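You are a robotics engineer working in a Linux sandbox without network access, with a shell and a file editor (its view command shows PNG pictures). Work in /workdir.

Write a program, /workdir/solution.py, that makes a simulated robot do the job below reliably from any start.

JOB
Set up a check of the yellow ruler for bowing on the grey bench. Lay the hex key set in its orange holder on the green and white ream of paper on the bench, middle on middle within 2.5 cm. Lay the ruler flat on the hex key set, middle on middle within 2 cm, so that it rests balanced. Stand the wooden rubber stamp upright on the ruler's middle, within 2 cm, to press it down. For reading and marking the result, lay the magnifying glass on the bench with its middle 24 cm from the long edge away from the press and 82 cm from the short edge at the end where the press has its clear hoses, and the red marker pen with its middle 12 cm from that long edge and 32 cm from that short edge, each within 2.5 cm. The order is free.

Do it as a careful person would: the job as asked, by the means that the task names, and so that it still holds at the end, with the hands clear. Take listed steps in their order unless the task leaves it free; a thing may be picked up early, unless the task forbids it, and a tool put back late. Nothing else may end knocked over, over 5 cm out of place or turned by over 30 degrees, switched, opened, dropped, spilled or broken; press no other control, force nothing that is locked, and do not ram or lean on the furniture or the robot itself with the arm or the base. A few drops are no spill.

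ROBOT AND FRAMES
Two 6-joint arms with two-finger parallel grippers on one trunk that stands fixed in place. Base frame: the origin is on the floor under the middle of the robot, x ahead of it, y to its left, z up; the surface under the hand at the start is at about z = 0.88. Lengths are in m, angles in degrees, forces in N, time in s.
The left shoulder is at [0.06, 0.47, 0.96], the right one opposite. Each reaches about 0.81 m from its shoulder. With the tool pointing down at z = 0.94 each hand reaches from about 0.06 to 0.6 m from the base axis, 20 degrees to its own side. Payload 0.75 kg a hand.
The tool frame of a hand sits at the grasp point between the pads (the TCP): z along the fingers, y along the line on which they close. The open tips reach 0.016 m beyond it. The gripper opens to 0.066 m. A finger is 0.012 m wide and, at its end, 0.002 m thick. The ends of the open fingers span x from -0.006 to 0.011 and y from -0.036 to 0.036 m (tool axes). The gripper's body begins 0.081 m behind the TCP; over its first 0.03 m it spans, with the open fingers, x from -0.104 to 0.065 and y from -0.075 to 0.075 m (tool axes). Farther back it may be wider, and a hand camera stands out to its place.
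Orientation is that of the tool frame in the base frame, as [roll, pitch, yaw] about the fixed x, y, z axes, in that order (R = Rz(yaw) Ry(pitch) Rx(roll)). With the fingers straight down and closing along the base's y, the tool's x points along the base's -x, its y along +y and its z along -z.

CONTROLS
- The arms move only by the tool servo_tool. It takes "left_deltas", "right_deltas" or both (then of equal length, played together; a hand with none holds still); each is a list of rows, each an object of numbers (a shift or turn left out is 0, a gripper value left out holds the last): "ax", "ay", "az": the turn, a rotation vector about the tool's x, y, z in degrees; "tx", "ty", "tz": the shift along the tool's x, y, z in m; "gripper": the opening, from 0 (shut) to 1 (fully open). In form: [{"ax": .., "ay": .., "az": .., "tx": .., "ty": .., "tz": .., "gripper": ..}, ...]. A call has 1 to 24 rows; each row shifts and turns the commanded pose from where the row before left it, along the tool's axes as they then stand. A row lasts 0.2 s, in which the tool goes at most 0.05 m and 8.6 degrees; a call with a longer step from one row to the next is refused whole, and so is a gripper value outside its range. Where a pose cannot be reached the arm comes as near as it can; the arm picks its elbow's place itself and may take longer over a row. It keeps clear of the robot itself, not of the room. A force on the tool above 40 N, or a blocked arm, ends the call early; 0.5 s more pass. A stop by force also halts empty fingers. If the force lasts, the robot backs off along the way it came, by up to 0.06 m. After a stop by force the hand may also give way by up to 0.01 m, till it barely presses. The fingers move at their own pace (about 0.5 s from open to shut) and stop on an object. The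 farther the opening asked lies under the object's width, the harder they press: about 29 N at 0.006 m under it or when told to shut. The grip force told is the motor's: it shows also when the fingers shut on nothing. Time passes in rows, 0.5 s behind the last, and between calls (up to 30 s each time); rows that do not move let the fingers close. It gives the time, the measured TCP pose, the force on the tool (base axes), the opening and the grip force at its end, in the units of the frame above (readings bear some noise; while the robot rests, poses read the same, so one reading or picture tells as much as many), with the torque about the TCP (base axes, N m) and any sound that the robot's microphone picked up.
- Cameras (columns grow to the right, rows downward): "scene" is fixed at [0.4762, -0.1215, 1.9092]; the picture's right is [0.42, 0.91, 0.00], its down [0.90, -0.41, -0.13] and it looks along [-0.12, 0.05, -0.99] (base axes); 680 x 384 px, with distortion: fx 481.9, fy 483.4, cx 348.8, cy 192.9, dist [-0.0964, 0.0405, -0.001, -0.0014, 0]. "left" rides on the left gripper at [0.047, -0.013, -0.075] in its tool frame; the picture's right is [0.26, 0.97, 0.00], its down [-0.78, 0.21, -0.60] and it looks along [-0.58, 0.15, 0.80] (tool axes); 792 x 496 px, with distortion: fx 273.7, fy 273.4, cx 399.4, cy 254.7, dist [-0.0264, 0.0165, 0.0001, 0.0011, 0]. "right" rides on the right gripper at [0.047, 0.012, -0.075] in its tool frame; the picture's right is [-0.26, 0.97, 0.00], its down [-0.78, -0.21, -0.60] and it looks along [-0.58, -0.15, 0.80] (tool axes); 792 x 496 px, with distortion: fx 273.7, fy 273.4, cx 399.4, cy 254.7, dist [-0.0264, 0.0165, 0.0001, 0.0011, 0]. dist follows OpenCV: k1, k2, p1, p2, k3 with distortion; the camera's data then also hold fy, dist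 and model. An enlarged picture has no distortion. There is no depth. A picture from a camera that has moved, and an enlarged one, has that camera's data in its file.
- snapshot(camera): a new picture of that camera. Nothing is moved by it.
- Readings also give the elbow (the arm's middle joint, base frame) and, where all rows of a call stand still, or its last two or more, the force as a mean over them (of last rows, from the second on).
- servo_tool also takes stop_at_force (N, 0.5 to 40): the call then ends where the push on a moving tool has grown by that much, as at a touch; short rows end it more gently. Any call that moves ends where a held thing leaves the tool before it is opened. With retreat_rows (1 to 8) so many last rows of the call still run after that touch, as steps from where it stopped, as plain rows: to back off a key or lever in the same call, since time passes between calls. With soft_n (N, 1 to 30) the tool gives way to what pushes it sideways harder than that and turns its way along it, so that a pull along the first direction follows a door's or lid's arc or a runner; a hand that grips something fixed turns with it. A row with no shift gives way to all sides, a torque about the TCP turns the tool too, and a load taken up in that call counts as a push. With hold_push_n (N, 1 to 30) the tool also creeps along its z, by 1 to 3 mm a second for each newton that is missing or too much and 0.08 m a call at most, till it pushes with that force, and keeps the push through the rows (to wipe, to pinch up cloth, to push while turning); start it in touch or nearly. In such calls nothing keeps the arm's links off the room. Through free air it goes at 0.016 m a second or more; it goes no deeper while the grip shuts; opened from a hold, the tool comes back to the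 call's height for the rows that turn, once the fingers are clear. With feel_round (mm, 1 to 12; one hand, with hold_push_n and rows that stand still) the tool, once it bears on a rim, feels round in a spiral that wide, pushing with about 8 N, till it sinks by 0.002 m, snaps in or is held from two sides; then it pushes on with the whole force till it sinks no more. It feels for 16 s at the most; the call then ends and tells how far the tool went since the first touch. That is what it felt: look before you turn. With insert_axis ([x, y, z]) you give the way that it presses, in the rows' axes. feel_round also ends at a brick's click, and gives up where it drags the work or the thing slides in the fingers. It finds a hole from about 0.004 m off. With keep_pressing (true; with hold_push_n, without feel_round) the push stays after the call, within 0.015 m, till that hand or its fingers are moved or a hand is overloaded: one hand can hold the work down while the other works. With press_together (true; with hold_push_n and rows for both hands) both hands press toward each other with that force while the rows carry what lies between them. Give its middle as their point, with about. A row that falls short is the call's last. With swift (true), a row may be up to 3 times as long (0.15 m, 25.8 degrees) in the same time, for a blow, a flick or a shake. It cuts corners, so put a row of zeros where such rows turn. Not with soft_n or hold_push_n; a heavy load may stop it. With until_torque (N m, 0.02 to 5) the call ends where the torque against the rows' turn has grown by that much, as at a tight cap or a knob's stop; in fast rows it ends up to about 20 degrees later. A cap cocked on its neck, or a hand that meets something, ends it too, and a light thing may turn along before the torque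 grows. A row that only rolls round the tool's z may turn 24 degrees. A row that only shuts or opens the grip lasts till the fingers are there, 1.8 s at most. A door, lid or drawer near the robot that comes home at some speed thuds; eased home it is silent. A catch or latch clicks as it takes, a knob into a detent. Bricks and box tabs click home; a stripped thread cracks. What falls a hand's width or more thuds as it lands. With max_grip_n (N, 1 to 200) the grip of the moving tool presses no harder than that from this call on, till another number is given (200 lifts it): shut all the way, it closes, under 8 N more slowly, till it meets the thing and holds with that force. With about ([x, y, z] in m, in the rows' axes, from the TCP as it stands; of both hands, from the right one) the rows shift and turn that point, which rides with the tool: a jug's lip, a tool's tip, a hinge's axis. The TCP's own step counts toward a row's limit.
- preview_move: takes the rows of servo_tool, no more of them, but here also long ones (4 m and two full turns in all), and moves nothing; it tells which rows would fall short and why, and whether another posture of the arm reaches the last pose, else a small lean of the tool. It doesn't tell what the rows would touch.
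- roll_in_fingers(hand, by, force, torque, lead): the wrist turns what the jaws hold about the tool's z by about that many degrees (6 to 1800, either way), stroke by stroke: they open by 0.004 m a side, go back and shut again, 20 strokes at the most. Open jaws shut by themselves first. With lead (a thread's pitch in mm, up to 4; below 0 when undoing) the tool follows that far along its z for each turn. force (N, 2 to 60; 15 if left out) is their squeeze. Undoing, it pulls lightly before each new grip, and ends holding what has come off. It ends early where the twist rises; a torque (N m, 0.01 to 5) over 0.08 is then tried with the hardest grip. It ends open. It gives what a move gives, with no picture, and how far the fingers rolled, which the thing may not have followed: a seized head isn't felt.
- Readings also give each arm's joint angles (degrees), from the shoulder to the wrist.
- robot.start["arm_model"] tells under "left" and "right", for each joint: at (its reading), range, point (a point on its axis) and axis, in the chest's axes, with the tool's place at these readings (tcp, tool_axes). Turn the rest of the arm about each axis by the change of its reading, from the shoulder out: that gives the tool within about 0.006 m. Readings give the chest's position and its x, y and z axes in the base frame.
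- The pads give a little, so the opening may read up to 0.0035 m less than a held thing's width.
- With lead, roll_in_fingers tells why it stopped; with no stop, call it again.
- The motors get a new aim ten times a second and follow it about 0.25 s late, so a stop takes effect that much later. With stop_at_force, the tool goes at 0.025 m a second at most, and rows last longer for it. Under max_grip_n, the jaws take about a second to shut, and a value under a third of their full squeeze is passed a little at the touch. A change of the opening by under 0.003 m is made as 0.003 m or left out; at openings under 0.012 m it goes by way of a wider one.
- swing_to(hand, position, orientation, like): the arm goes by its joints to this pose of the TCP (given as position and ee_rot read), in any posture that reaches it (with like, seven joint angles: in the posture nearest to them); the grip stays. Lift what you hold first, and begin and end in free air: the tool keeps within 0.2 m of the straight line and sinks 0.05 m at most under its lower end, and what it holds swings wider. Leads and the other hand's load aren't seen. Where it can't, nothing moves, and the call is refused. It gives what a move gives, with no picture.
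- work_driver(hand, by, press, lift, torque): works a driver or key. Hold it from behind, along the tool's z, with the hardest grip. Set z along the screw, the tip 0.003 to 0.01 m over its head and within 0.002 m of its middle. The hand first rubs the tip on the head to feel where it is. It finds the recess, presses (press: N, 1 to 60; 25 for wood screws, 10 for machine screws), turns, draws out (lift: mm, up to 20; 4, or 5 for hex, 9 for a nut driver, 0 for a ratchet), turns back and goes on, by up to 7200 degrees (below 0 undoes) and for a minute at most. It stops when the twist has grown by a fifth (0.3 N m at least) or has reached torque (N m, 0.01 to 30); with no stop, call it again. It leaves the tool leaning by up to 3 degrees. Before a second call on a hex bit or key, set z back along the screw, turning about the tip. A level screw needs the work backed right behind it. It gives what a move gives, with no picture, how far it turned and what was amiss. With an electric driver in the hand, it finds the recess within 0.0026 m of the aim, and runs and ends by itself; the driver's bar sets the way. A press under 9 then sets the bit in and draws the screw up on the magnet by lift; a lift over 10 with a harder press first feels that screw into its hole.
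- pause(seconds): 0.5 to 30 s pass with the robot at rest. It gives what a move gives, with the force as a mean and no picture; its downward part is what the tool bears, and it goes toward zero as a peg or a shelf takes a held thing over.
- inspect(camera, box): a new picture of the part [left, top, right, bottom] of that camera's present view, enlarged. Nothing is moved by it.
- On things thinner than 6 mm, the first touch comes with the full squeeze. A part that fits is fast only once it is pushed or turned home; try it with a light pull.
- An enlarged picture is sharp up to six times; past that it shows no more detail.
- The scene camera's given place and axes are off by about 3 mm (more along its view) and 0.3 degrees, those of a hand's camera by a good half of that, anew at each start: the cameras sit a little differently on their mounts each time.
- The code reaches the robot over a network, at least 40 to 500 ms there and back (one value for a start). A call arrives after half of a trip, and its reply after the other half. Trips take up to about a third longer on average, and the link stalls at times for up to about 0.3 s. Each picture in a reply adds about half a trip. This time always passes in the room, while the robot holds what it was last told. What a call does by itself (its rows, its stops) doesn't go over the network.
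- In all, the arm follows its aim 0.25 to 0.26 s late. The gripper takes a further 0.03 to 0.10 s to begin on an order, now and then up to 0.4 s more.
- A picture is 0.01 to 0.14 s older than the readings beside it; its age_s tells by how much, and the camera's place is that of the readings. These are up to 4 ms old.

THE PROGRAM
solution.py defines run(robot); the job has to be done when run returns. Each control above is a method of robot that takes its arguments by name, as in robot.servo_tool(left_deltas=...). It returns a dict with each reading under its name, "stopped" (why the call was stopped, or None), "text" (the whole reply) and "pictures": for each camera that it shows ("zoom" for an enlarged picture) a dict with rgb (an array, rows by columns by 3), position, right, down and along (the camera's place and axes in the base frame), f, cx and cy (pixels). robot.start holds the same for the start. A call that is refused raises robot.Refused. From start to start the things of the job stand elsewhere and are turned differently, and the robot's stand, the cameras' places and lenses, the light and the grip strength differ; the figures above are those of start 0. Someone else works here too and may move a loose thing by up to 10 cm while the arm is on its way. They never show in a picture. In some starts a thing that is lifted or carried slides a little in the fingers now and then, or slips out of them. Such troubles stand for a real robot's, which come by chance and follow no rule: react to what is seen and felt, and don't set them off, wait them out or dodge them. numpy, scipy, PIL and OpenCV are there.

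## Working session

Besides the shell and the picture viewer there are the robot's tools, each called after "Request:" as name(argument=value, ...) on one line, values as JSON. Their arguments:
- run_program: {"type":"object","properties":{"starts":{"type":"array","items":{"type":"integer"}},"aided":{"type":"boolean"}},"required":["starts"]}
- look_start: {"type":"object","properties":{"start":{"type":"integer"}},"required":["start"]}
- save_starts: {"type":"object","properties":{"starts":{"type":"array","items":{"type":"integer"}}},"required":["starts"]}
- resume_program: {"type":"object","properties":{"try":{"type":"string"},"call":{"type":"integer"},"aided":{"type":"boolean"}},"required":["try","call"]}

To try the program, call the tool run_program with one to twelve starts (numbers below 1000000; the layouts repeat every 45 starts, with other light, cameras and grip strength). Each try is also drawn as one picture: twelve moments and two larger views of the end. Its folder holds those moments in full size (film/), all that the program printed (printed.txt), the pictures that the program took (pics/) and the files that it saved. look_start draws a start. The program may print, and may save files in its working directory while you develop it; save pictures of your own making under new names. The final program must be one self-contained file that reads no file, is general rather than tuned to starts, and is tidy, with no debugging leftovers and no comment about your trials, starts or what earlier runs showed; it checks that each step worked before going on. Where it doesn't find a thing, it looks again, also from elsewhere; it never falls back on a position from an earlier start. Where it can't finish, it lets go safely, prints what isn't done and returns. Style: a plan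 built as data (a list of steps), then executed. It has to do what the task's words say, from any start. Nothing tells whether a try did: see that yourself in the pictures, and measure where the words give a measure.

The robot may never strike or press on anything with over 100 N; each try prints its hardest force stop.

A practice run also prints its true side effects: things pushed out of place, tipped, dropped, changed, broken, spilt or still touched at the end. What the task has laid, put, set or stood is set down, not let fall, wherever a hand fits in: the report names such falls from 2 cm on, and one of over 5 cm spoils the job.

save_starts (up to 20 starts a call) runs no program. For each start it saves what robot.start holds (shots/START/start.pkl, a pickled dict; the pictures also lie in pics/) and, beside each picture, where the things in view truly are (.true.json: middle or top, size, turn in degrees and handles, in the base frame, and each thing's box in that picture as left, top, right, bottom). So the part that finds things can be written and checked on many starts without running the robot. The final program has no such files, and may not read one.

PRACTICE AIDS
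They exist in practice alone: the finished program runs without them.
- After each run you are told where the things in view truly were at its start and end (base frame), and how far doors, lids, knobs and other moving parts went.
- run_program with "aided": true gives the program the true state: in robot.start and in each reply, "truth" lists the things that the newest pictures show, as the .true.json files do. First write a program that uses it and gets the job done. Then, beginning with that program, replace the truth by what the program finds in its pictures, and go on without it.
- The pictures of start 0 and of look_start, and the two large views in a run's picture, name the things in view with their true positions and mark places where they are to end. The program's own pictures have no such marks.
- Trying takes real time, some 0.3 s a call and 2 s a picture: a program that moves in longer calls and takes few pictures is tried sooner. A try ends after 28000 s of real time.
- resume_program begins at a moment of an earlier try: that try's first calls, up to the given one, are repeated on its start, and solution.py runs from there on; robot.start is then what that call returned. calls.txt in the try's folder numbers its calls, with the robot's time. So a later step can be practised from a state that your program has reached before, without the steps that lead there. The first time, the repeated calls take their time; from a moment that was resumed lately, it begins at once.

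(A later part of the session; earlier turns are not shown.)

```bash
cd /workdir; cat src/c_vision.py src/d_scene.py
```

```text
# -------------------------------------------------------------------------------------- vision

def ramp(value, low, high):
    return np.clip((value - low) / (high - low), 0, 1)


# How well a colour fits a tint, from log(red / green), log(green / blue) and log(brightness),
# all taken against the bench's grey.
TINTS = {
    "yellow": lambda a, b, l: ramp(b, 0.2, 0.5) * ramp(a, -0.2, -0.08) * ramp(a / np.maximum(b, 0.1), 0.55, 0.35),
    "orange": lambda a, b, l: ramp(a, 0.08, 0.28) * ramp(b, 0.02, 0.14) * ramp(a / np.maximum(b, 0.1), 0.45, 0.7),
    "wood": lambda a, b, l: (ramp(a + b, 0.18, 0.48) * ramp(b, 0.06, 0.16) * ramp(a / np.maximum(b, 0.1), 0.25, 0.45)
                             * ramp(a / np.maximum(b, 0.1), 1.5, 1.05)),
    "red": lambda a, b, l: ramp(a, 0.2, 0.6) * ramp(b / np.maximum(a, 0.1), 0.55, 0.3),
    "green": lambda a, b, l: ramp(b - a, 0.14, 0.34) * ramp(a, -0.02, -0.1),
    "blue": lambda a, b, l: ramp(-a - b, 0.1, 0.24) * ramp(l, -0.3, -0.1),
    "white": lambda a, b, l: ramp(l, 0.1, 0.3) * ramp(np.abs(a) + np.abs(b), 0.28, 0.16),
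    "dark": lambda a, b, l: ramp(l, -0.45, -0.85) * ramp(np.abs(a) + np.abs(b), 0.45, 0.25),
}
# Mixes of red, green and blue, one of which falls sharply at a tint's border.
CONTRASTS = {"yellow": [(0.5, 0.5, -1)], "orange": [(1, -0.4, -0.6)], "wood": [(1, 0, -1), (0, -0.5, 0)],
             "red": [(1, -0.5, -0.5)], "green": [(-0.7, 0.6, -0.5)], "blue": [(-0.6, 0.1, 1)],
             "white": [(0.3, 0.4, 0.3)], "dark": [(-0.3, -0.4, -0.3)]}
# The colourless tints are also known by a step in log(brightness) against what lies just outside.
LIGHT_STEPS = {"white": 0.08, "dark": -0.22}


class View:
    """A picture with its camera.  blockers are things that may hide others in it."""

    def __init__(self, picture, blockers=()):
        self.image = picture["rgb"].astype(np.float32)
        self.focal = np.array([picture["f"], picture.get("fy", picture["f"])])
        self.centre = np.array([picture["cx"], picture["cy"]])
        self.lens = np.asarray(picture.get("dist", np.zeros(5)), float)
        axes = np.c_[picture["right"], picture["down"], picture["along"]]
        self.pose = pose_of(picture["position"], Rotation.from_matrix(axes).as_matrix())
        self.size = np.array(self.image.shape[1::-1])
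        self.blockers, self.grey = list(blockers), np.full(3, 160.0)

    @property
    def eye(self):
        return self.pose[:3, 3]

    def project(self, points):
        """Pixels of the points, and whether they lie in the picture."""
        local = (points - self.eye) @ self.pose[:3, :3]
        x, y = (local[..., k] / np.maximum(local[..., 2], 1e-4) for k in (0, 1))
        k1, k2, p1, p2 = self.lens[:4]
        r2 = x * x + y * y
        gain = 1 + k1 * r2 + k2 * r2 * r2
        pixels = self.centre + self.focal * np.stack([x * gain + 2 * p1 * x * y + p2 * (r2 + 2 * x * x),
                                                      y * gain + 2 * p2 * x * y + p1 * (r2 + 2 * y * y)], -1)
        inside = (local[..., 2] > 0.01) & (r2 < 3) & ((pixels > 1) & (pixels < self.size - 2)).all(-1)
        return pixels, inside

    def at_height(self, pose, height):
        """The pose moved along its line of sight to that height."""
        ray = pose[:3, 3] - self.eye
        return shifted(pose, ray * (height - pose[2, 3]) / ray[2])

    def colours(self, pixels):
        """Colours at a 2-d array of pixels."""
        pixels = np.clip(pixels, -9, 9999).astype(np.float32)
        return cv2.remap(self.image, pixels[..., 0], pixels[..., 1], cv2.INTER_LINEAR, borderMode=cv2.BORDER_REPLICATE)

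    def shows(self, points, things=()):
        """Pixels of the points, and whether nothing known keeps them from being seen."""
        pixels, seen = self.project(points)
        for thing in (*self.blockers, *things):
            seen[seen] = thing.entry(self.eye, points[seen]) > 0.999
        return pixels, seen

    def balance(self, on_bench, things):
        """Takes the bench's grey from the colourless pixels that should show the bare bench."""
        pixels = grid(np.linspace(0.02, 0.98, 56), np.linspace(0.02, 0.98, 36)) * self.size
        rays = np.c_[(pixels - self.centre) / self.focal, np.ones(len(pixels))] @ self.pose[:3, :3].T
        points = self.eye + rays * (BENCH_Z - self.eye[2]) / np.minimum(rays[:, 2:], -0.01)
        pixels, seen = self.shows(points[on_bench(points) & (rays[:, 2] < -0.2)], things)
        if seen.sum() >= 20:
            colours = self.colours(pixels[seen][None])[0]
            colours = colours[(np.ptp(np.log(colours + 6), axis=1) < 0.25) & (colours.mean(1) > 60)]
            if len(colours) >= 10:
                level = np.log(colours.mean(1))
                self.grey = np.median(colours[np.abs(level - np.sort(level)[int(0.4 * len(level))]) < 0.12], 0)

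    def tones(self, colours):
        logs = np.log((colours + 6) / (self.grey + 6))
        return logs[..., 0] - logs[..., 1], logs[..., 1] - logs[..., 2], logs.mean(-1)

    def tones_at(self, points):
        """Tones at a 2-d array of points, and whether those lie in the picture."""
        pixels, inside = self.project(points)
        return np.array(self.tones(self.colours(pixels))), inside


def outline_points(view, thing, part, others, spacing):
    """Visible points on the part's outline, their pixels, and the outward direction in the picture."""
    rotation = thing.pose[:3, :3]
    start, end, outward = part.outline((view.eye - thing.pose[:3, 3]) @ rotation)
    counts = np.maximum(1, np.linalg.norm(end - start, axis=1) // spacing).astype(int)
    edge = np.repeat(np.arange(len(counts)), counts)
    share = (np.arange(len(edge)) - (np.cumsum(counts) - counts)[edge] + 0.5) / counts[edge]
    points = apply(thing.pose, start[edge] + share[:, None] * (end - start)[edge])
    along, outward = (end - start)[edge] @ rotation.T, outward[edge] @ rotation.T
    normal = np.cross(along, points - view.eye)
    normal *= (np.sign((normal * outward).sum(1)) / np.linalg.norm(normal, axis=1))[:, None]
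    pixels, seen = view.shows(points + 0.0008 * normal, others)
    if isinstance(part, Solid):
        seen[seen] = np.isinf(thing.entry(view.eye, (points + 0.0008 * normal)[seen], but=part))
    points, along = points[seen], along[seen] / np.linalg.norm(along[seen], axis=1)[:, None]
    pixels = view.project(points)[0]
    tangent = view.project(points + 1e-4 * along)[0] - pixels
    across = tangent[:, ::-1] * (1, -1) / np.maximum(np.linalg.norm(tangent, axis=1), 1e-9)[:, None]
    across *= np.sign(((view.project(points + 1e-4 * normal[seen])[0] - pixels) * across).sum(1))[:, None]
    return points, pixels, across


def border_offsets(view, tint, pixels, across, reach):
    """How many pixels farther out the tint's border truly lies (nan where there is none)."""
    steps = np.arange(-reach - 4, reach + 5)
    colours = view.colours(pixels[:, None] + steps[:, None] * across[:, None])
    redness, yellowness, light = view.tones(colours)
    fit = TINTS[tint](redness, yellowness, light)
    inner = np.maximum(fit[:, 1:-7], np.maximum(fit[:, 2:-6], fit[:, 3:-5]))
    outer = np.minimum(fit[:, 5:-3], np.minimum(fit[:, 6:-2], fit[:, 7:-1]))
    border = (inner > 0.5) & (inner - outer > 0.45)
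    if tint in LIGHT_STEPS:
        step = light[:, 2:-6] - light[:, 6:-2]
        border |= ((step / LIGHT_STEPS[tint] > 1)
                   & (TINTS[tint](redness[:, 2:-6], yellowness[:, 2:-6], light[:, 2:-6] + step) > 0.5))
    value = colours / view.grey @ np.array(CONTRASTS[tint], np.float32).T
    fall = (value[:, :-2] - value[:, 2:]).max(-1)
    before, slope, after = fall[:, 2:-4], fall[:, 3:-3], fall[:, 4:-2]
    border &= (slope >= before) & (slope >= after) & (slope > 0.02)
    score = border * np.sqrt(np.abs(slope)) / (1 + (1.5 * steps[4:-4] / reach) ** 2)
    rows, best = np.arange(len(pixels)), score.argmax(1)
    before, slope, after = before[rows, best], slope[rows, best], after[rows, best]
    offsets = best - reach + 0.5 * (after - before) / np.maximum(2 * slope - before - after, 1e-6)
    found = pixels + offsets[:, None] * across
    return np.where(border[rows, best] & ((found > 2) & (found < view.size - 3)).all(1), offsets, np.nan)


def match_outline(view, thing, others, reach):
    """Points on the thing's outline, their offsets in pixels, and the offsets' gradients in space."""
    spacing = np.clip(np.linalg.norm(thing.shape.size) / 60, 0.002, 0.005)
    found = [(np.zeros((0, 3)), np.zeros(0), np.zeros((0, 3)))]
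    for part in thing.shape.seen:
        points, pixels, across = outline_points(view, thing, part, others, spacing)
        if len(points):
            gradient = np.stack([((view.project(points + 1e-4 * axis)[0] - pixels) * across).sum(1) / 1e-4
                                 for axis in np.eye(3)], 1)
            found.append((points, border_offsets(view, part.tint, pixels, across, reach), gradient))
    return [np.concatenate(column) for column in zip(*found)]


def fit_twist(matches, pivot, spread, moved, reach):
    """The twist about the pivot that best explains the matches, given its prior covariance (spread)
    and the twist already made.  Returns it with its information matrix."""
    points, offsets, gradient = (column[np.isfinite(matches[1])] for column in matches)
    rows = np.c_[gradient, np.cross(points - pivot, gradient)]
    noise = np.hypot(0.7, 0.0005 * np.linalg.norm(gradient, axis=1))
    twist = np.zeros(6)
    for width in np.geomspace(max(reach / 2, 1.5), max(reach / 8, 1.0), 5):
        weight = 0.1 / noise ** 2 / (1 + ((offsets - rows @ twist) / np.maximum(width, 1.5 * noise)) ** 2) ** 2
        information = rows.T @ (weight[:, None] * rows)
        pull = rows.T @ (weight * (offsets + rows @ moved))
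        twist = spread @ np.linalg.solve(np.eye(6) + information @ spread, pull) - moved
    return twist, information


def agreement(view, thing, others):
    """The share of the thing's outline that shows where it should, with extra weight on its ends or sides,
    whichever are worse.  None if too little of it is in view."""
    points, offsets, gradient = match_outline(view, thing, others, 8)
    if len(points) < 15:
        return None
    scale = np.linalg.norm(gradient, axis=1)
    agree = np.abs(np.nan_to_num(offsets, nan=99)) < 3 * np.hypot(0.7, 0.0005 * scale)
    facing = (gradient @ thing.pose[:3, :2] / scale[:, None]).T ** 2
    return (agree.mean() + min([agree.mean()] + [row @ agree / row.sum() for row in facing if row.sum() > 3])) / 2


def narrowing(reach):
    return [max(4, int(reach * 0.6 ** k)) for k in range(int(np.log(max(reach, 5) / 4) / 0.5) + 3)]


def fit_thing(view, thing, others, spread, reach):
    """Moves the thing onto its outline in the view, searching so many pixels far.  Returns the agreement."""
    moved = np.zeros(6)
    for width in narrowing(reach):
        twist, _ = fit_twist(match_outline(view, thing, others, width), thing.pose[:3, 3], spread, moved, width)
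        thing.pose, moved = twisted(thing.pose, twist), moved + twist
    return agreement(view, thing, others) or 0.0


def fit_camera(view, things, spread, reach):
    """Moves the view's camera, and the blockers that ride with it, till the things lie on their outlines.
    Returns the information matrix of its pose and the share of the outlines that were found."""
    moved = np.zeros(6)
    for width in narrowing(reach):
        found = [match_outline(view, thing, [other for other in things if other is not thing], width)
                 for thing in things]
        points, offsets, gradient = [np.concatenate(column) for column in zip(*found)]
        twist, information = fit_twist((points, offsets, -gradient), view.eye, spread, moved, width)
        change = twisted(view.pose, twist) @ inverse(view.pose)
        view.pose, moved = change @ view.pose, moved + twist
        view.blockers = [Thing(blocker.shape, change @ blocker.pose) for blocker in view.blockers]
    return information, np.isfinite(offsets).sum() / max(len(offsets), 40)

# --------------------------------------------------------------------------------------- scene

CELL = 0.0025
MAP_X, MAP_Y = np.arange(0.05, 1.0, CELL), np.arange(-0.95, 0.9, CELL)
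MAP = grid(MAP_X, MAP_Y, [BENCH_Z]).reshape(len(MAP_X), len(MAP_Y), 3)
CLUTTER_HEIGHT = 0.032
POOR_MATCH, FAIR_MATCH, GOOD_MATCH = 0.38, 0.56, 0.82
RESTS_ON = {RULER: (REAM, HEX), STAMP: (REAM, RULER)}
LOOSE_SPREAD = np.diag([0.005, 0.005, 0.008, 0.1, 0.1, 0.05]) ** 2


def resting_spread(shift, turn):
    """Covariance of a thing that may have slid and turned on its support."""
    return np.diag([shift, shift, 0, 0, 0, turn]) ** 2


def find_edge(view, outward, places, span, lighter):
    """The first line, going outward over the places, at which the bench's grey gives way to another grey
    (with lighter: to a lighter one) along most of the span.  Returns its outward normal's angle and its distance."""
    along = np.arange(*span, 0.004)

    def steps(angle, across, half):
        points = grid(across, along, [BENCH_Z]) @ turn_about(2, angle).T
        tones, inside = view.tones_at(points.reshape(len(across), len(along), 3))
        tones = np.array([cv2.blur(tone * gain, (5, 1)) for tone, gain in zip(tones, (2, 2, 1))])
        inner, outer = tones[:, :-2 * half], tones[:, 2 * half:]
        grey = (np.abs(inner[:2]).max(0) < 0.14) & (np.abs(inner[2]) < 0.4) & (np.abs(outer[:2]).max(0) < 0.4)
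        if lighter:
            grey &= (outer[2] > inner[2]) & (np.abs(outer[:2]).max(0) < 0.2)
        return across[half:-half], np.linalg.norm(outer - inner, axis=0) * grey, inside[:-2 * half] & inside[2 * half:]

    lines = []
    for angle in outward + DEG * np.arange(-6, 6.1, 0.5):
        across, change, shown = steps(angle, np.arange(*places, CELL), 2)
        lines += [(np.percentile(row[seen], 40), np.minimum(row[seen], 0.15).sum(), angle, place)
                  for row, seen, place in zip(change, shown, across) if seen.sum() > 25]
    lines = np.array([line[1:] for line in lines if line[0] > 0.045])
    if not len(lines):
        raise Trouble("an edge of the bench is not to be seen")
    halfway = lines[:, 2] + (outward - lines[:, 1]) * np.mean(span)
    lines = lines[halfway < halfway.min() + 0.025]
    _, angle, distance = lines[lines[:, 0].argmax()]
    across, change, shown = steps(angle, distance + np.arange(-0.009, 0.009, 0.0005), 4)
    usable = shown.all(0) & (change.max(0) > 0.03) & (change.max(0) < 0.6)
    found, along = across[change.argmax(0)][usable], along[usable]
    line = np.array([0, distance])
    for width in (0.004, 0.002, 0.001, 0.001) if usable.sum() > 15 else ():
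        line = np.polyfit(along, found, 1, w=1 / (1 + ((found - np.polyval(line, along)) / width) ** 2))
    return angle - np.arctan(line[0]), line[1]


def templates(shape, rest, yaw):
    """Per tint, a map of the thing from above: plus just inside its outline, minus just outside."""
    half = int(np.linalg.norm(shape.size) / 2 / CELL) + 6
    masks = {}
    for part in shape.seen:
        cells = (part.corners @ (turn_about(2, yaw) @ rest).T)[:, 1::-1] / CELL + half
        cells = (cells * 16).round().astype(np.int32)
        mask = masks.setdefault(part.tint, np.zeros((2 * half + 1, 2 * half + 1), np.uint8))
        cv2.fillPoly(mask, [cv2.convexHull(cells)], 1, shift=4)
    maps = {}
    for tint, mask in masks.items():
        inner = mask - cv2.erode(mask, np.ones((5, 5)))
        outer = cv2.dilate(mask, np.ones((9, 9))) - cv2.dilate(mask, np.ones((3, 3)))
        maps[tint] = (inner / inner.sum() - outer / outer.sum()).astype(np.float32) / len(masks)
    return maps


class Scene:
    """What is known of the bench and of what lies on it."""

    def __init__(self, robot):
        self.robot = robot
        self.things, self.cards, self.clutter = {}, [], []
        self.unsure = set()
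        self.view = self.edges = self.camera = None

    def look(self, blockers=()):
        self.take_view(View(self.robot.snapshot(camera="scene")["pictures"]["scene"], blockers), "scene")

    def take_view(self, view, camera):
        view.balance(self.on_bench, self.others())
        self.view, self.camera = view, camera

    def on_bench(self, points):
        """Whether the points are well inside the bench's edges; till those are known, whether they lie ahead."""
        if self.edges is None:
            return (np.abs(points[..., :2] - (0.6, -0.15)) < (0.25, 0.5)).all(-1)
        return ((self.from_edges(points) > 0.01) & (self.from_edges(points) < (0.66, 1.5))).all(-1)

    def zoom(self, points):
        """An enlarged view round those points, with the colours taken over from the whole view."""
        if self.camera != "scene":
            return self.view
        pixels = self.view.project(points)[0]
        margin = 0.05 * self.view.focal[0] / (self.view.eye[2] - BENCH_Z)
        low = np.clip(pixels.min(0) - margin, 0, self.view.size - 40)
        high = np.clip(pixels.max(0) + margin, low + 40, self.view.size)
        reply = self.robot.inspect(camera="scene", box=[int(v) for v in (*low, *high)])
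        view = View(reply["pictures"]["zoom"], self.view.blockers)
        (near, shown), (far, also) = view.project(MAP[::2, ::2]), self.view.project(MAP[::2, ::2])
        ratios = (view.colours(near) + 1)[shown & also] / (self.view.colours(far) + 1)[shown & also]
        view.grey = self.view.grey * (np.median(ratios, 0) if len(ratios) else 1)
        return view

    def measure_bench(self):
        """The robot stands at the long edge away from the press, whose hoses are at the left end."""
        near = find_edge(self.view, np.pi, (-0.45, -0.1), (-0.4, 0.9), False)
        left = find_edge(self.view, near[0] - np.pi / 2, (0.25, 0.9), (near[1] - 0.6, near[1] - 0.02), True)
        if abs(near[0] - left[0] - np.pi / 2) > 2.5 * DEG:
            raise Trouble("the bench's edges as seen are not square")
        self.edges = np.array([(np.cos(angle), np.sin(angle), distance) for angle, distance in (near, left)])
        self.view.balance(self.on_bench, self.others())

    def from_edges(self, points):
        """Distances from the long and from the short edge."""
        return self.edges[:, 2] - points[..., :2] @ self.edges[:, :2].T

    def bench_place(self, from_long, from_short):
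        return np.linalg.solve(self.edges[:, :2], self.edges[:, 2] - (from_long, from_short))

    def others(self, name=None):
        return [thing for key, thing in self.things.items() if key != name] + self.clutter

    def support_under(self, name, place):
        """Heights that the thing could rest at there, the likeliest first."""
        heights = [thing.top() for key, thing in self.things.items() if key in RESTS_ON.get(name, (REAM,))
                   and key != name and thing.distance(np.array([[*place[:2], thing.pose[2, 3]]]))[0] < 0.012]
        return sorted(heights, reverse=True) or [BENCH_Z]

    def guesses(self, name, rest):
        """Rough poses in that rest at which the thing's colours show in the whole view, the best first."""
        shape = SHAPES[name]
        tones, inside = self.view.tones_at(MAP)
        on_bench = inside & (self.from_edges(MAP) > (-0.12 if name == RULER else -0.05, -0.05)).all(-1)
        fits = {part.tint: (TINTS[part.tint](*tones) * on_bench).astype(np.float32) for part in shape.seen}
        best, best_yaw = np.full(MAP.shape[:2], -1.0), np.zeros(MAP.shape[:2])
        for yaw in DEG * np.arange(0, 180 if name in (RULER, HEX) else 360, 4 if name == RULER else 10):
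            score = sum(cv2.filter2D(fits[tint], -1, kernel, borderType=cv2.BORDER_CONSTANT)
                        for tint, kernel in templates(shape, rest, yaw).items())
            best_yaw[score > best], best = yaw, np.maximum(best, score)
        best[(self.from_edges(MAP) < -0.01).any(-1) | (self.from_edges(MAP)[..., 0] > 0.6)] = -1
        for _ in range(3):
            cell = np.unravel_index(best.argmax(), best.shape)
            if best[cell] < 0.12:
                return
            seen = pose_of(MAP[cell])
            supports = {self.support_under(name, self.view.at_height(seen, BENCH_Z + rise)[:3, 3])[0]
                        for rise in (0, 0.06, 0.1)}
            for support in sorted(supports, reverse=True):
                middle = shape.lying_at(0, 0, 0, support, rest)[2, 3]
                x, y = self.view.at_height(seen, middle + (name == REAM) * shape.size[2] / 2)[:2, 3]
                yield shape.lying_at(x, y, best_yaw[cell], support, rest)
            best[np.linalg.norm(MAP - MAP[cell], axis=-1) < 0.05] = -1

    def tipped(self, name, pose):
        """The thing as it would rest on the others, somewhere along the line of sight through that pose.
        None if it would lie level."""
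        above = set(self.lying_on(name) if name in self.things else ()) - set(RESTS_ON.get(name, ()))
        supports = [thing for key, thing in self.things.items() if key not in (name, *above)] + self.clutter
        for _ in range(3):
            thing = Thing(SHAPES[name], settled(SHAPES[name], pose, supports))
            if np.ptp(ground(thing.underside(), supports)) < 0.005:
                return None
            pose = self.view.at_height(pose_of(pose[:3, 3], thing.pose[:3, :3]), thing.pose[2, 3])
        return None if thing.is_level() else Thing(SHAPES[name], pose)

    def is_possible(self, name, thing):
        """Whether something bears the thing there, and it doesn't reach into another."""
        borne = np.isclose(self.support_under(name, thing.pose[:3, 3]), thing.bottom(), atol=0.005).any()
        return (borne or not thing.is_level()) and all(
            other.distance(apply(thing.pose, thing.shape.skin)).min() > -0.005
            for key, other in self.things.items() if key != name and key not in self.unsure)

    def refine(self, name, pose):
        """Fits the thing in an enlarged view, lying level or tipped over an edge.  Returns the share of its
        outline that agrees, and the thing."""
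        shape, others = SHAPES[name], self.others(name)
        view = self.zoom(apply(pose, shape.corners))
        reach = int((0.025 if name == RULER else 0.012) * view.focal[0] / (view.eye[2] - BENCH_Z))
        if not Thing(shape, pose).is_level():
            pose = shape.levelled(pose, self.support_under(name, pose[:3, 3])[0])
        fits = []
        for slide, turn in ([(0, turn) for turn in (0, 45, 90, 135)] if name == STAMP and pose[2, 2] > 0.9
                            else [(slide, 0) for slide in (0, 0.012, -0.012)]):
            if not fits or max(share for share, _ in fits) < 0.92:
                thing = Thing(shape, twisted(pose, np.r_[slide * pose[:2, 0], 0, 0, 0, turn * DEG]))
                fits.append((fit_thing(view, thing, others, resting_spread(0.02, 0.3), reach), thing))
        level = max(fits, key=lambda pair: pair[0])[1].pose
        thing = name != REAM and self.tipped(name, self.view.at_height(level, max(level[2, 3], BENCH_Z + 0.04)))
        for _ in range(2):
            if thing:
                fit_thing(view, thing, others, resting_spread(0.02, 0.3), reach)
                thing = self.tipped(name, thing.pose)
        if thing:
            fits.append((fit_thing(view, thing, others, LOOSE_SPREAD / 4, reach // 2) - 0.03, thing))
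        return max([(0.0, None)] + [(share, thing) for share, thing in fits if self.is_possible(name, thing) and
                                    apart(self.view.at_height(thing.pose, pose[2, 3]), pose) < 0.035],
                   key=lambda pair: pair[0])

    def confirm(self, name):
        """Looks for the thing where it was last, and forgets it if it isn't there.  Returns how well it shows."""
        if name not in self.things:
            return 0.0
        thing = self.things[name]
        if agreement(self.view, thing, self.others(name)) is None:
            share = float(name not in self.unsure)
        else:
            share, self.things[name] = self.refine(name, thing.pose)
        if share < (FAIR_MATCH if name in self.unsure else POOR_MATCH):
            del self.things[name]
        self.unsure.discard(name)
        return share

    def search(self, name, best=0.0):
        """Looks all over the view for a clearly better match than that.  Returns the best one's share."""
        poses = (pose for rest in SHAPES[name].rests for pose in self.guesses(name, rest))
        while best < GOOD_MATCH and (pose := next(poses, None)) is not None:
            share, thing = self.refine(name, pose)
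            if (share > max(best + 0.05, FAIR_MATCH)
                    and self.view.shows(apply(thing.pose, thing.shape.skin), self.others(name))[1].mean() > 0.35):
                best, self.things[name] = share, thing
        return best

    def update(self, names):
        """Brings those things up to date.  Where one hides or bears another, it takes a second round."""
        for _ in range(2):
            shares = [self.confirm(name) for name in names]
            names = [name for name, share in zip(names, shares) if self.search(name, share) < GOOD_MATCH]

    def has_moved(self, name):
        """Whether the view should show the thing where it was, but doesn't, even when enlarged."""
        thing = self.things[name]
        share = agreement(self.view, thing, self.others(name))
        if share is None or share > 0.6:
            return False
        share, found = self.refine(name, thing.pose)
        return share < 0.4 or apart(found.pose, thing.pose) > 0.008

    def lying_on(self, name):
        return [key for key, thing in self.things.items() if key not in (name, REAM) and thing.lies_on(self.things[name])]

    def patches(self, view, tint, least_area):
        """The corners of the patches of that tint on the bench, apart from the things of the job."""
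        tones, inside = view.tones_at(MAP)
        hidden = np.zeros(inside.shape, np.uint8)
        for thing in self.things.values():
            hidden[::2, ::2] |= thing.entry(view.eye, MAP[::2, ::2].reshape(-1, 3)).reshape(hidden[::2, ::2].shape) < 1
        mask = (TINTS[tint](*tones) > 0.5) & inside & self.on_bench(MAP) & (cv2.dilate(hidden, np.ones((7, 7))) == 0)
        for border in cv2.findContours(mask.astype(np.uint8), cv2.RETR_EXTERNAL, cv2.CHAIN_APPROX_SIMPLE)[0]:
            hull = cv2.approxPolyDP(cv2.convexHull(border), 1.5, True)[:, 0]
            if cv2.contourArea(hull) * CELL ** 2 > least_area:
                yield MAP[hull[:, 1], hull[:, 0], :2]

    def find_clutter(self, view):
        """Dark things that aren't of the job, such as the tray, are in the way."""
        for corners in self.patches(view, "dark", 0.002):
            prism = np.vstack([np.c_[corners, np.full(len(corners), z)] for z in (0, CLUTTER_HEIGHT)])
            self.clutter.append(Thing(Shape((0, 0, 0), [Solid(prism)]), pose_of(BENCH_Z * UP)))

    def find_cards(self):
        """The sides of the cards on the bench serve as landmarks for the hand cameras."""
        for tint in ("blue", "yellow"):
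            for corners in self.patches(self.view, tint, 0.005):
                self.add_card(tint, corners)

    def add_card(self, tint, corners):
        (x, y), size, yaw = cv2.minAreaRect(corners.astype(np.float32))
        half, pose = np.array(size) / 2, pose_of((x, y, BENCH_Z), turn_about(2, yaw * DEG))
        signs = np.array([(-1, -1), (1, -1), (1, 1), (-1, 1), (-1, -1)])
        view = self.zoom(apply(pose, np.c_[signs * half, np.zeros(5)]))
        for first, second in zip(signs, signs[1:]):
            side = Thing(Shape((*size, 0), [], [Patch(np.array([first, second]) * half, 0.0005, tint)]), pose)
            if fit_thing(view, side, self.others(), resting_spread(0.005, 0.03), 12) > 0.8:
                self.cards.append(side)
```

```bash
cd /workdir; cat src/e_arm.py src/f_planner.py
```

```text
# ---------------------------------------------------------------------------------------- arms

UPPER_ARM, FOREARM, HAND, CRANK = 0.30594, 0.3, 0.1997, np.arctan2(0.06, 0.3)
JOINT_RANGE = DEG * np.array([(-170, -100, 35, -160, 14, -168), (170, 66, 165, 160, 121, 168)])
FRICTION_LAG = DEG * np.array([0.12, 0.5, 0.38, 0.08, 0.17, 0.13])
FRICTION_PER_TORQUE = DEG * np.array([0, 0.07, 0, 0, 0, 0])
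SAG_PER_TORQUE = DEG * np.array([0, 0.185, 0.095, 0.8, 0.6, 0])
# Expected sizes of what sets the true tool apart from its readings: joint offsets, flex under the arm's weight,
# a twist of the hand, a shift of the shoulder, and a rest that holds only near the posture where it was seen.
ERROR_SIZES = np.r_[[2.2 * DEG] * 6, DEG * np.array([0.1, 0.5, 1.0, 1.0]), [0.003] * 3, [0.4 * DEG] * 3,
                    [0.007] * 3, [0.0025] * 3, [0.4 * DEG] * 3]


def tool_turn(yaw, lean):
    """Fingers down, then leaning forward by lean, then turned about the vertical by yaw."""
    return turn_about(2, yaw) @ turn_about(1, np.pi - lean)


def in_range(joints):
    return ((joints > JOINT_RANGE[0]) & (joints < JOINT_RANGE[1])).all(-1)


class Kinematics:
    """One arm's geometry, and what has been learnt of its errors.  Joints are always as they are read."""

    def __init__(self, side):
        self.shoulder = np.array([0.06, 0.47 * side, 0.96])
        self.errors, self.spread = np.zeros(len(ERROR_SIZES)), np.diag(ERROR_SIZES ** 2)
        self.seen_at, self.calibrated = np.zeros(6), False

    def chain(self, joints):
        """The tool's pose as it is read, each joint's axis, and a point on each axis."""
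        turn, lift, bend, roll, pitch, spin = np.moveaxis(joints, -1, 0)
        base = turn_about(2, turn)
        elbow = self.shoulder + UPPER_ARM * (base @ turn_about(1, lift + CRANK))[..., 2]
        forearm = base @ turn_about(1, lift + bend) @ turn_about(2, roll)
        wrist = elbow + FOREARM * forearm[..., 2]
        tool = forearm @ turn_about(1, pitch) @ turn_about(2, spin)
        shoulder = np.broadcast_to(self.shoulder, elbow.shape)
        axes = np.stack([base[..., 2], base[..., 1], base[..., 1], forearm[..., 2], forearm[..., 1], tool[..., 2]], -2)
        return (pose_of(wrist + HAND * tool[..., 2], tool), axes,
                np.stack([shoulder, shoulder, elbow, wrist, wrist, wrist], -2))

    def solve(self, pose):
        """The joints at which the tool is read at this pose; the elbow comes out straight where it is too far."""
        x, y, z = np.moveaxis(pose[..., :3, 3] - HAND * pose[..., :3, 2] - self.shoulder, -1, 0)
        turn = np.arctan2(y, x)
        cosine = (x * x + y * y + z * z - UPPER_ARM ** 2 - FOREARM ** 2) / (2 * UPPER_ARM * FOREARM)
        bend = np.arccos(np.clip(cosine, -1, 1))
        lift = np.arctan2(np.hypot(x, y), z) - np.arctan2(FOREARM * np.sin(bend), UPPER_ARM + FOREARM * np.cos(bend))
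        rest = turn_about(1, -lift - bend) @ turn_about(2, -turn) @ pose[..., :3, :3]
        return np.stack([turn, lift - CRANK, bend + CRANK, np.arctan2(rest[..., 1, 2], rest[..., 0, 2]),
                         np.arccos(np.clip(rest[..., 2, 2], -1, 1)), np.arctan2(rest[..., 2, 1], -rest[..., 2, 0])], -1)

    def weight_torques(self, joints):
        pose, axes, points = self.chain(joints)
        loads = [(7.8, points[..., 1:3, :].mean(-2), 2), (7.8, points[..., 2:4, :].mean(-2), 3),
                 (8.8, points[..., 3, :] + 0.08 * pose[..., :3, 2], 6)]
        return sum((axes * np.cross(centre[..., None, :] - points, -weight * UP)).sum(-1) * (np.arange(6) < carriers)
                   for weight, centre, carriers in loads)

    def nearness(self, joints):
        return np.exp(-np.linalg.norm(joints - self.seen_at, axis=-1) / 0.6)

    def error_effects(self, joints):
        """The tool's twist for a unit of each error."""
        pose, axes, points = self.chain(joints)
        effects = np.zeros(joints.shape[:-1] + (6, len(ERROR_SIZES)))
        effects[..., :3, :6] = np.swapaxes(np.cross(axes, pose[..., None, :3, 3] - points), -1, -2)
        effects[..., 3:, :6] = np.swapaxes(axes, -1, -2)
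        effects[..., 6:10] = effects[..., 1:5] * self.weight_torques(joints)[..., None, 1:5]
        effects[..., :3, 10:13] = effects[..., 3:, 13:16] = pose[..., :3, :3]
        effects[..., :3, 16:19] = np.eye(3)
        effects[..., 19:] = np.eye(6) * self.nearness(joints)[..., None, None]
        return effects

    def true_pose(self, joints):
        return twisted(self.chain(joints)[0], self.error_effects(joints) @ self.errors)

    def joints_for(self, pose, rounds=3):
        """The joints at which the tool truly is at this pose."""
        joints = self.solve(pose)
        for _ in range(rounds):
            joints = self.solve(twisted(pose, -self.error_effects(joints) @ self.errors))
        return joints

    def expect(self, joints, eye):
        """Readies the estimate for a look from here.  Returns how the errors move a camera at that place."""
        keep = np.r_[np.ones(19), np.full(6, self.nearness(joints))]
        self.errors, self.seen_at = keep * self.errors, joints
        self.spread = np.outer(keep, keep) * self.spread + np.diag((1.02 - keep ** 2) * (keep < 1) * ERROR_SIZES ** 2)
        lever = np.eye(6)
        lever[:3, 3:] = -cross_matrix(eye - self.chain(joints)[0][:3, 3])
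        return lever @ self.error_effects(joints)

    def learn(self, effects, twist, information):
        """Takes in that the camera was fitted by this twist, with this information matrix."""
        shared = self.spread @ effects.T
        prior = effects @ shared
        self.errors = self.errors + shared @ np.linalg.solve(prior, twist)
        self.spread = self.spread - shared @ information @ np.linalg.solve(np.eye(6) + prior @ information, shared.T)
        self.calibrated = True


class Arm(Kinematics):
    """Moves one arm so that its tool truly gets where it is sent."""

    def __init__(self, robot, hand):
        side = 1 if hand == "left" else -1
        super().__init__(side)
        self.robot, self.hand = robot, hand
        self.rest_pose = pose_of((0.10, 0.28 * side, 1.12), tool_turn(-70 * DEG * side, 0))
        self.lookouts = [pose_of((x, y * side, z), tool_turn(yaw * DEG * side, lean * DEG)) for x, y, z, yaw, lean in (
            (0.33, 0.15, 1.10, -25, -10), (0.28, 0.40, 1.14, 0, -15), (0.24, 0.10, 1.12, -60, -15))]
        self.joints = self.width = self.mount = None
        self.read(robot.start)
        self.command, self.way, self.trim = self.chain(self.joints)[0], np.zeros(6), np.zeros(6)

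    @property
    def pose(self):
        return self.true_pose(self.joints)

    def read(self, reply):
        turn = Rotation.from_euler("xyz", reply[self.hand + "_ee_rot"], degrees=True).as_matrix()
        self.joints = self.solve(pose_of(reply[self.hand + "_position"], turn))
        self.width = reply[self.hand + "_width"]

    def run_rows(self, rows):
        for first in range(0, len(rows), 24):
            reply = self.robot.servo_tool(**{self.hand + "_deltas": rows[first:first + 24]})
            self.read(reply)
            if reply["stopped"]:
                self.command, self.way, self.trim = self.chain(self.joints)[0], np.zeros(6), np.zeros(6)
                raise Trouble(f"the {self.hand} arm {reply['stopped']}")

    def follow(self, path, speed=0.03):
        """Goes along a path of joints, by at most speed metres a row, aiming ahead of friction and weight."""
        rows, last = [], self.joints
        for joints in path:
            self.way = np.where(np.abs(joints - last) > 0.03 * DEG, np.sign(joints - last), self.way)
            torques = self.weight_torques(joints)
            aim = (joints + (FRICTION_LAG + FRICTION_PER_TORQUE * np.abs(torques)) * self.way
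                   - SAG_PER_TORQUE * torques + self.trim)
            start, twist = self.command, twist_between(self.command, self.chain(aim)[0])
            count = int(max(np.linalg.norm(twist[:3]) / speed, np.linalg.norm(twist[3:]) / (7 * DEG))) + 1
            for part in range(count):
                step = twist.reshape(2, 3) / count @ self.command[:3, :3]
                rows.append(dict(zip(("tx", "ty", "tz", "ax", "ay", "az"), map(float, (*step[0], *step[1] / DEG)))))
                self.command = twisted(start, twist * (part + 1) / count)
            last = joints
        self.run_rows(rows + [{"tx": 0.0}])

    def line_to(self, pose, speed=0.012):
        start = self.pose
        twist = twist_between(start, pose)
        count = int(np.linalg.norm(twist[:3]) / speed) + 1
        self.follow(self.joints_for(twisted(start, np.linspace(0, twist, count + 1)[1:])))

    def sink_to(self, pose):
        """Goes down there in short stretches, so that it presses only lightly on anything that it meets."""
        start = self.pose
        twist = twist_between(start, pose)
        for part in np.linspace(0, twist, int(abs(twist[2]) / 0.009) + 2)[1:]:
            before = self.pose[2, 3]
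            self.line_to(twisted(start, part))
            if self.pose[2, 3] > max(start[2, 3] + part[2] + 0.01, before - 0.003):
                raise Trouble(f"something is in the {self.hand} hand's way down")

    def settle_at(self, pose, within=0.0012):
        """Goes there, and corrects what the soft joints leave over."""
        joints = self.joints_for(pose)
        self.line_to(pose)
        for _ in range(4):
            twist = twist_between(self.pose, pose)
            if np.linalg.norm(twist[:3] * (1, 1, 0.6)) < within and np.linalg.norm(twist[3:]) < 0.7 * DEG:
                break
            self.trim = np.clip(self.trim + 0.7 * (joints - self.joints), -0.8 * DEG, 0.8 * DEG)
            self.follow([joints])

    def lower_till_touch(self, pose, beyond):
        """Sinks in small steps toward the pose, and at most that far beyond it, till the readings stop following.
        Returns whether they did.  A touch that comes early needs more proof."""
        step, heights = 0.002, [self.pose[2, 3] - pose[2, 3]]
        for rise in np.arange(heights[0] - step, -beyond, -step):
            self.follow([self.joints_for(shifted(pose, rise * UP))])
            heights.append(self.pose[2, 3] - pose[2, 3])
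            behind = heights[-1] - rise
            if (len(heights) > 2 and heights[-3] - heights[-1] < 0.8 * step
                    and behind > np.interp(heights[-1], (0.002, 0.007), (0.003, 0.009))):
                return True
        return False

    def push(self, start, shift):
        """Moves from that pose by the shift, aiming ahead by as much as the resistance calls for, within bounds."""
        length = np.linalg.norm(shift)
        for aim in np.arange(0.004, length + 0.03, 0.004):
            self.follow([self.joints_for(shifted(start, shift * aim / length))])
            progress = (self.pose[:3, 3] - start[:3, 3]) @ shift / length
            if progress > length or aim - progress > 0.03:
                break

    def ease_off(self, rise=0.0):
        """Stops pressing: tells the tool to be where it is, or that much higher."""
        self.follow([self.joints_for(shifted(self.pose, rise * UP)) if rise else self.joints])

    def grip(self, opening):
        self.run_rows([{"gripper": float(np.clip(opening / FULL_OPENING, 0, 1))}, {"tx": 0.0}])

    def swing_to(self, pose):
        angles = Rotation.from_matrix(pose[:3, :3]).as_euler("xyz", degrees=True)
        self.read(self.robot.swing_to(hand=self.hand, position=pose[:3, 3].tolist(), orientation=angles.tolist()))
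        self.command, self.way, self.trim = pose, np.zeros(6), np.zeros(6)

    def picture(self):
        """The hand camera's view, placed where it is thought to be, with the fingers as blockers."""
        view = View(self.robot.snapshot(camera=self.hand)["pictures"][self.hand])
        if self.mount is None:
            view.pose = inverse(self.chain(self.joints)[0]) @ view.pose
            self.mount = self.measure_mount(view)
        view.pose = self.pose @ self.mount
        view.blockers = [Thing(Shape((0, 0, 0), fingers(FINGER_BULK, self.width, 0.003)), self.pose)]
        return view

    def measure_mount(self, view):
        """The camera's true pose on the hand, from how it sees the fingertips; the view is in the tool frame."""
        view.grey = np.full(3, np.percentile(view.image.mean(-1), 65))
        tips = Thing(Shape((0.1, 0, 0), fingers(FINGER_AS_SEEN[:2], self.width, tint="dark")
                           + fingers(FINGER_AS_SEEN[1:], self.width)), np.eye(4))
        share = fit_thing(view, tips, [], np.diag([0.0017] * 3 + [0] * 3) ** 2, 16)
        return inverse(tips.pose) @ view.pose if share > 0.6 else view.pose

    def bulk(self):
        """The hand and the forearm, roughly, for what they hide from the scene camera."""
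        elbow, wrist = self.chain(self.joints)[2][2:4]
        box = grid((-0.05, 0.05), (-0.05, 0.05), (-0.05, 0.05))
        hand = apply(self.pose, np.vstack([1.15 * HAND_POINTS, finger_points(FULL_OPENING)]))
        return Thing(Shape((0, 0, 0), [Solid(hand), Solid(np.vstack([box + elbow, box + wrist])),
                                       Solid(np.vstack([box + elbow, box + self.shoulder]))]), np.eye(4))

# ------------------------------------------------------------------------------------- planning

# How each thing is taken across its long side: its width there, the height of the pinch above its middle, how
# far the tips reach below the pinch, places along it, how far from the best one (the first) is still good, and
# by how many degrees the hand may be rolled about it to keep off a neighbour.
Grip = namedtuple("Grip", "width height depths places leeway rolls")
GRIPS = {
    HEX: Grip(0.036, 0.005, (0.009, 0.002), (0, -0.015, 0.015, -0.03, 0.03, -0.042, 0.042), 0.025, (0, -11, 11)),
    RULER: Grip(0.034, 0.0, (0.0015,), (0, *(0.015 * k for k in range(-9, 10) if k)), 0.035, (0,)),
    STAMP: Grip(0.031, 0.024, (0.011,), (0,), 1.0, (0,)),
    GLASS: Grip(0.018, 0.0, (0.009,), (0.008, 0.02, 0.035), 0.02, (0,)),
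    MARKER: Grip(0.018, 0.0, (0.009,), (0, -0.03, 0.02, 0.035, -0.045, 0.05, -0.058, 0.06), 0.045, (0, -20, 20)),
}
HAND_POINTS = np.vstack([
    grid((-0.025, 0.025), np.linspace(-0.075, 0.075, 7), [-0.081]),
    grid((0.033, 0.062), (-0.028, 0, 0.028), (-0.06, -0.085)), grid([0.065], (-0.028, 0.028), [-0.11]),
    grid((-0.065, -0.104), (-0.03, 0, 0.03), [-0.081]), grid((-0.05, 0.05), (-0.04, 0.04), (-0.15, -0.2))])
# A move brings a thing to its end pose, with the tool at the grasp (a pose in the thing's frame).  It carries
# the thing, or slides it with the shut fingertips.
Move = namedtuple("Move", "cost arm name grasp end slides", defaults=[False])
NO_MOVE = Move(np.inf, None, None, None, None)


def finger_points(opening):
    profile = np.array(FINGER_BULK)
    back = np.array([0, 0.008, 0.016, 0.025, 0.035, 0.045, 0.055, 0.07])
    outer, low, high = (np.interp(back, profile[:, 0], profile[:, k]) for k in (2, 3, 4))
    return np.vstack([np.c_[x, side * (opening / 2 + outer), TIP - back] for x in (low, high) for side in (-1, 1)])


def overlap(name):
    """How far the tips reach below the thing's top."""
    return SHAPES[name].size[2] / 2 - GRIPS[name].height + GRIPS[name].depths[0]


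def excess(value, scale):
    return (np.maximum(value, 0) / scale) ** 2


def room(points, things):
    """For each row of points, how far they stay from the things."""
    least = np.full(points.shape[:-2], 0.04)
    for thing in things:
        least = np.minimum(least, thing.distance(points).min(-1))
    return least


def room_beside(points, levels, things):
    """The same, for just those things that rise above each row's level."""
    least = np.full(len(points), 0.04)
    for thing in things:
        beside = thing.top() > levels + 0.002
        least[beside] = np.minimum(least[beside], room(points[beside], [thing]))
    return least


def cheapest(moves):
    """NO_MOVE if none is possible."""
    return min([NO_MOVE, *moves], key=lambda move: move.cost)


def grasps_of(name, pose=np.eye(4)):
    """Poses of the tool in the thing's frame that come from above when it lies like that, and a cost for each.
    The stamp is taken by its knob, which is the same from all sides."""
    grip, thing = GRIPS[name], Thing(SHAPES[name], pose)
    turns, leans = (np.arange(0, 360, 15), 105) if name == STAMP else ((0, 180), 45)
    place, depth, turn, lean, roll = grid(grip.places, grip.depths, turns, np.arange(-leans, leans + 1, 7.5), grip.rolls).T
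    turn, lean, roll = turn * DEG, lean * DEG, roll * DEG
    costs = ((place - grip.places[0]) / grip.leeway) ** 2 + 1.0 * (depth < grip.depths[0])
    depth = np.minimum(depth, thing.shape.size[2] / 2 + grip.height - (grip.width / 2 + 0.005) * np.abs(np.sin(roll)))
    slant = lean * (name != STAMP)
    corner = np.maximum(0.006 - depth / 2, 0) * np.clip(slant / (15 * DEG), -1, 1)
    back = (depth - (0.006 - np.abs(corner)) * np.abs(np.sin(slant))) / np.cos(slant)
    pinch = np.c_[0.002 + corner, 0 * back, TIP - back]
    grasps = (pose_of(np.c_[place, 0 * place, 0 * place + grip.height], turn_about(0, roll) @ tool_turn(turn, lean))
              @ pose_of(-pinch))
    tools = pose @ grasps
    usable = ((room(apply(tools, HAND_POINTS), [thing]) > 0.004) & (tools[:, 2, 2] < -np.cos(66 * DEG))
              & (np.abs(tools[:, 2, 1]) < 0.5)
              & (apply(tools, finger_points(grip.width + 0.006))[..., 2].min(1) > thing.bottom() - 0.0015))
    return grasps[usable], costs[usable]


def presses_on(thing, name):
    """Poses of the shut tool in the thing's frame, with the tips on its top."""
    spot = apply(thing.pose, np.array([(0, 0, -0.029) if name == STAMP else (GRIPS[name].places[0], 0, 0)]))
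    yaw, lean = DEG * grid(np.arange(0, 360, 20), (-25, 0, 20, 35)).T
    return inverse(thing.pose) @ tips_at((*spot[0, :2], thing.surface(spot)[0]), tool_turn(yaw, lean))


def tips_at(point, turn):
    return pose_of(point, turn) @ pose_of((-0.002, 0, -TIP))


def finger_room(tools, opening, levels, obstacles):
    """Room beside the fingers, which work on a thing whose underside is at those levels."""
    points = apply(tools, finger_points(opening))
    return room_beside(points, np.maximum(levels, points[..., 2].min(-1) - 0.004), obstacles)


def borne(tools, levels, obstacles):
    """Whether the support at those levels reaches under the fingertips, so that touching it can be felt."""
    tips = apply(tools, TIP * UP[None])
    tips[:, 0, 2] = levels - 0.002
    return (levels < BENCH_Z + 0.003) | (room(tips, obstacles) < 0.014)


def hand_room(arm, tools, joints, obstacles):
    """Room round the hand's body and the forearm."""
    elbow, wrist = np.moveaxis(arm.chain(joints)[2][..., 2:4, :], -2, 0)
    forearm = np.moveaxis(np.linspace(elbow, wrist, 7), 0, -2) - 0.04 * UP
    points = np.concatenate([apply(tools, HAND_POINTS), forearm], -2)
    return np.minimum(room(points, obstacles), points[..., 2].min(-1) - BENCH_Z)


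def hold_costs(arm, name, grasps, poses, obstacles, laying=False, shut=False):
    """How awkward each grasp (rows) is with the thing at each pose (columns); infinite where it won't do."""
    tools = poses[None] @ grasps[:, None]
    costs = np.full(tools.shape[:2], np.inf)
    wrists = tools[..., :3, 3] - HAND * tools[..., :3, 2]
    near = (np.linalg.norm(wrists - arm.shoulder, axis=-1) < UPPER_ARM + FOREARM + 0.02) & (tools[..., 2, 2] < -0.4)
    near[near] = (np.abs(arm.solve(tools[near]) - JOINT_RANGE.mean(0)) < np.ptp(JOINT_RANGE, axis=0) / 2 + 0.3).all(-1)
    if not near.any():
        return costs
    rises = (0, 0.015 + (0 if shut else overlap(name)))
    joints, above = (arm.joints_for(shifted(tools[near], rise * UP), 1) for rise in rises)
    reached = in_range(joints) & in_range(above)
    near[near], joints, above = reached, joints[reached], above[reached]
    tools, levels = tools[near], np.broadcast_to(apply(poses, SHAPES[name].corners)[..., 2].min(-1), near.shape)[near]
    beside = finger_room(tools, 0 if shut else GRIPS[name].width, levels, obstacles)
    body = hand_room(arm, tools, joints, obstacles)
    lean = np.arctan2(-tools[:, 2, 0], -tools[:, 2, 2])
    cost = (excess(56 * DEG - above[:, 2], 12 * DEG) + excess(30 * DEG - joints[:, 4], 15 * DEG)
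            + 0.5 * (joints[:, 3] / (70 * DEG)) ** 2 + 0.5 * (joints[:, 5] / (120 * DEG)) ** 2
            + 0.3 * (lean / (45 * DEG)) ** 2 + excess(-lean, 55 * DEG) + 1.5 * (np.abs(tools[:, 2, 1]) > 0.1)
            + excess(0.02 - beside, 0.007) + excess(0.025 - body, 0.012))
    usable = (beside > 0.004) & (body > 0.005) & (borne(tools, levels, obstacles) | (not laying))
    costs[near] = np.where(usable, cost, np.inf)
    return costs


def lying_costs(name, poses, obstacles):
    """How tight it is for the thing at each pose."""
    points = apply(poses, SHAPES[name].skin)
    least = room_beside(points, points[..., 2].min(-1), obstacles)
    return np.where(least > 0.003, excess(0.016 - least, 0.007), np.inf)


def best_move(name, takings, ends, end_costs, obstacles):
    """The best move to any of the ends, and the least cost for each.  takings lists arms with their grasps
    and what each costs to take."""
    moves, least, usable = [], np.full(len(ends), np.inf), np.isfinite(end_costs)
    for arm, grasps, taking in takings:
        rows = np.argsort(taking)[:min(150 + 15000 // len(ends), np.isfinite(taking).sum())]
        if len(rows) and usable.any():
            costs = (taking[rows, None] + end_costs[usable]
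                     + hold_costs(arm, name, grasps[rows], ends[usable], obstacles, laying=True))
            row, column = np.unravel_index(costs.argmin(), costs.shape)
            moves.append(Move(costs.min(), arm, name, grasps[rows[row]], ends[usable][column]))
            least[usable] = np.minimum(least[usable], costs.min(0))
    return cheapest(moves), least


def onward_costs(arms, name, starts, obstacles, ends=None, end_costs=None):
    """For each start (all in one rest), the cost of taking the thing and, if ends are given, of laying it at one."""
    grasps, grasp_costs = grasps_of(name, starts[0])
    best = np.full(len(starts), np.inf)
    for arm in arms:
        costs, rows = grasp_costs, np.arange(len(grasps))
        if ends is not None:
            usable = np.isfinite(end_costs)
            laying = hold_costs(arm, name, grasps, ends[usable], obstacles, laying=True) + end_costs[usable]
            costs = grasp_costs + laying.min(1, initial=np.inf)
            rows = np.argsort(costs)[:min(24, np.isfinite(costs).sum())]
        taking = costs[rows, None] + hold_costs(arm, name, grasps[rows], starts, obstacles)
        best = np.minimum(best, taking.min(0, initial=np.inf))
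    return best


def route(arm, goal, load, obstacles, floor):
    """Joints along a low way to the goal, or to above it where it is tight there.  The hand and its load
    (points in the tool frame) pass over the floor and over everything by a margin."""
    start, end = arm.joints, arm.joints_for(goal)
    count = int(max(apart(arm.pose, goal) / 0.015, np.abs(end - start).max() / (4 * DEG))) + 3
    points = np.vstack([load, HAND_POINTS])
    poses = arm.true_pose(np.linspace(start, end, count))
    poses[:, 2, 3] = np.linspace(arm.pose[2, 3], goal[2, 3], count)
    for _ in range(120):
        spots = apply(poses, points)
        tight = np.minimum(room(spots, obstacles), spots[..., 2].min(-1) - floor) < 0.021
        far = arm.joints_for(poses, 1)[:, 2] < JOINT_RANGE[0, 2] - 2 * DEG
        if not (tight | far).any():
            break
        tight, far = (np.convolve(flags, np.ones(5))[2:-2] > 0 for flags in (tight, far))
        poses[tight, 2, 3] += 0.004
        poses[far, :2, 3] += 0.005 * (arm.shoulder - poses[far, :3, 3] + HAND * poses[far, :3, 2])[:, :2]
    rise = twist_between(arm.pose, poses[0])
    rising = twisted(arm.pose, np.linspace(0, rise, int(rise[2] / 0.01) + 2))[1:-1]
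    path = arm.joints_for(np.array([*rising, *poses]))
    if tight.any() or np.abs(np.diff(path, axis=0)).max() > 45 * DEG:
        raise Trouble(f"there is no free way for the {arm.hand} hand")
    return path
```

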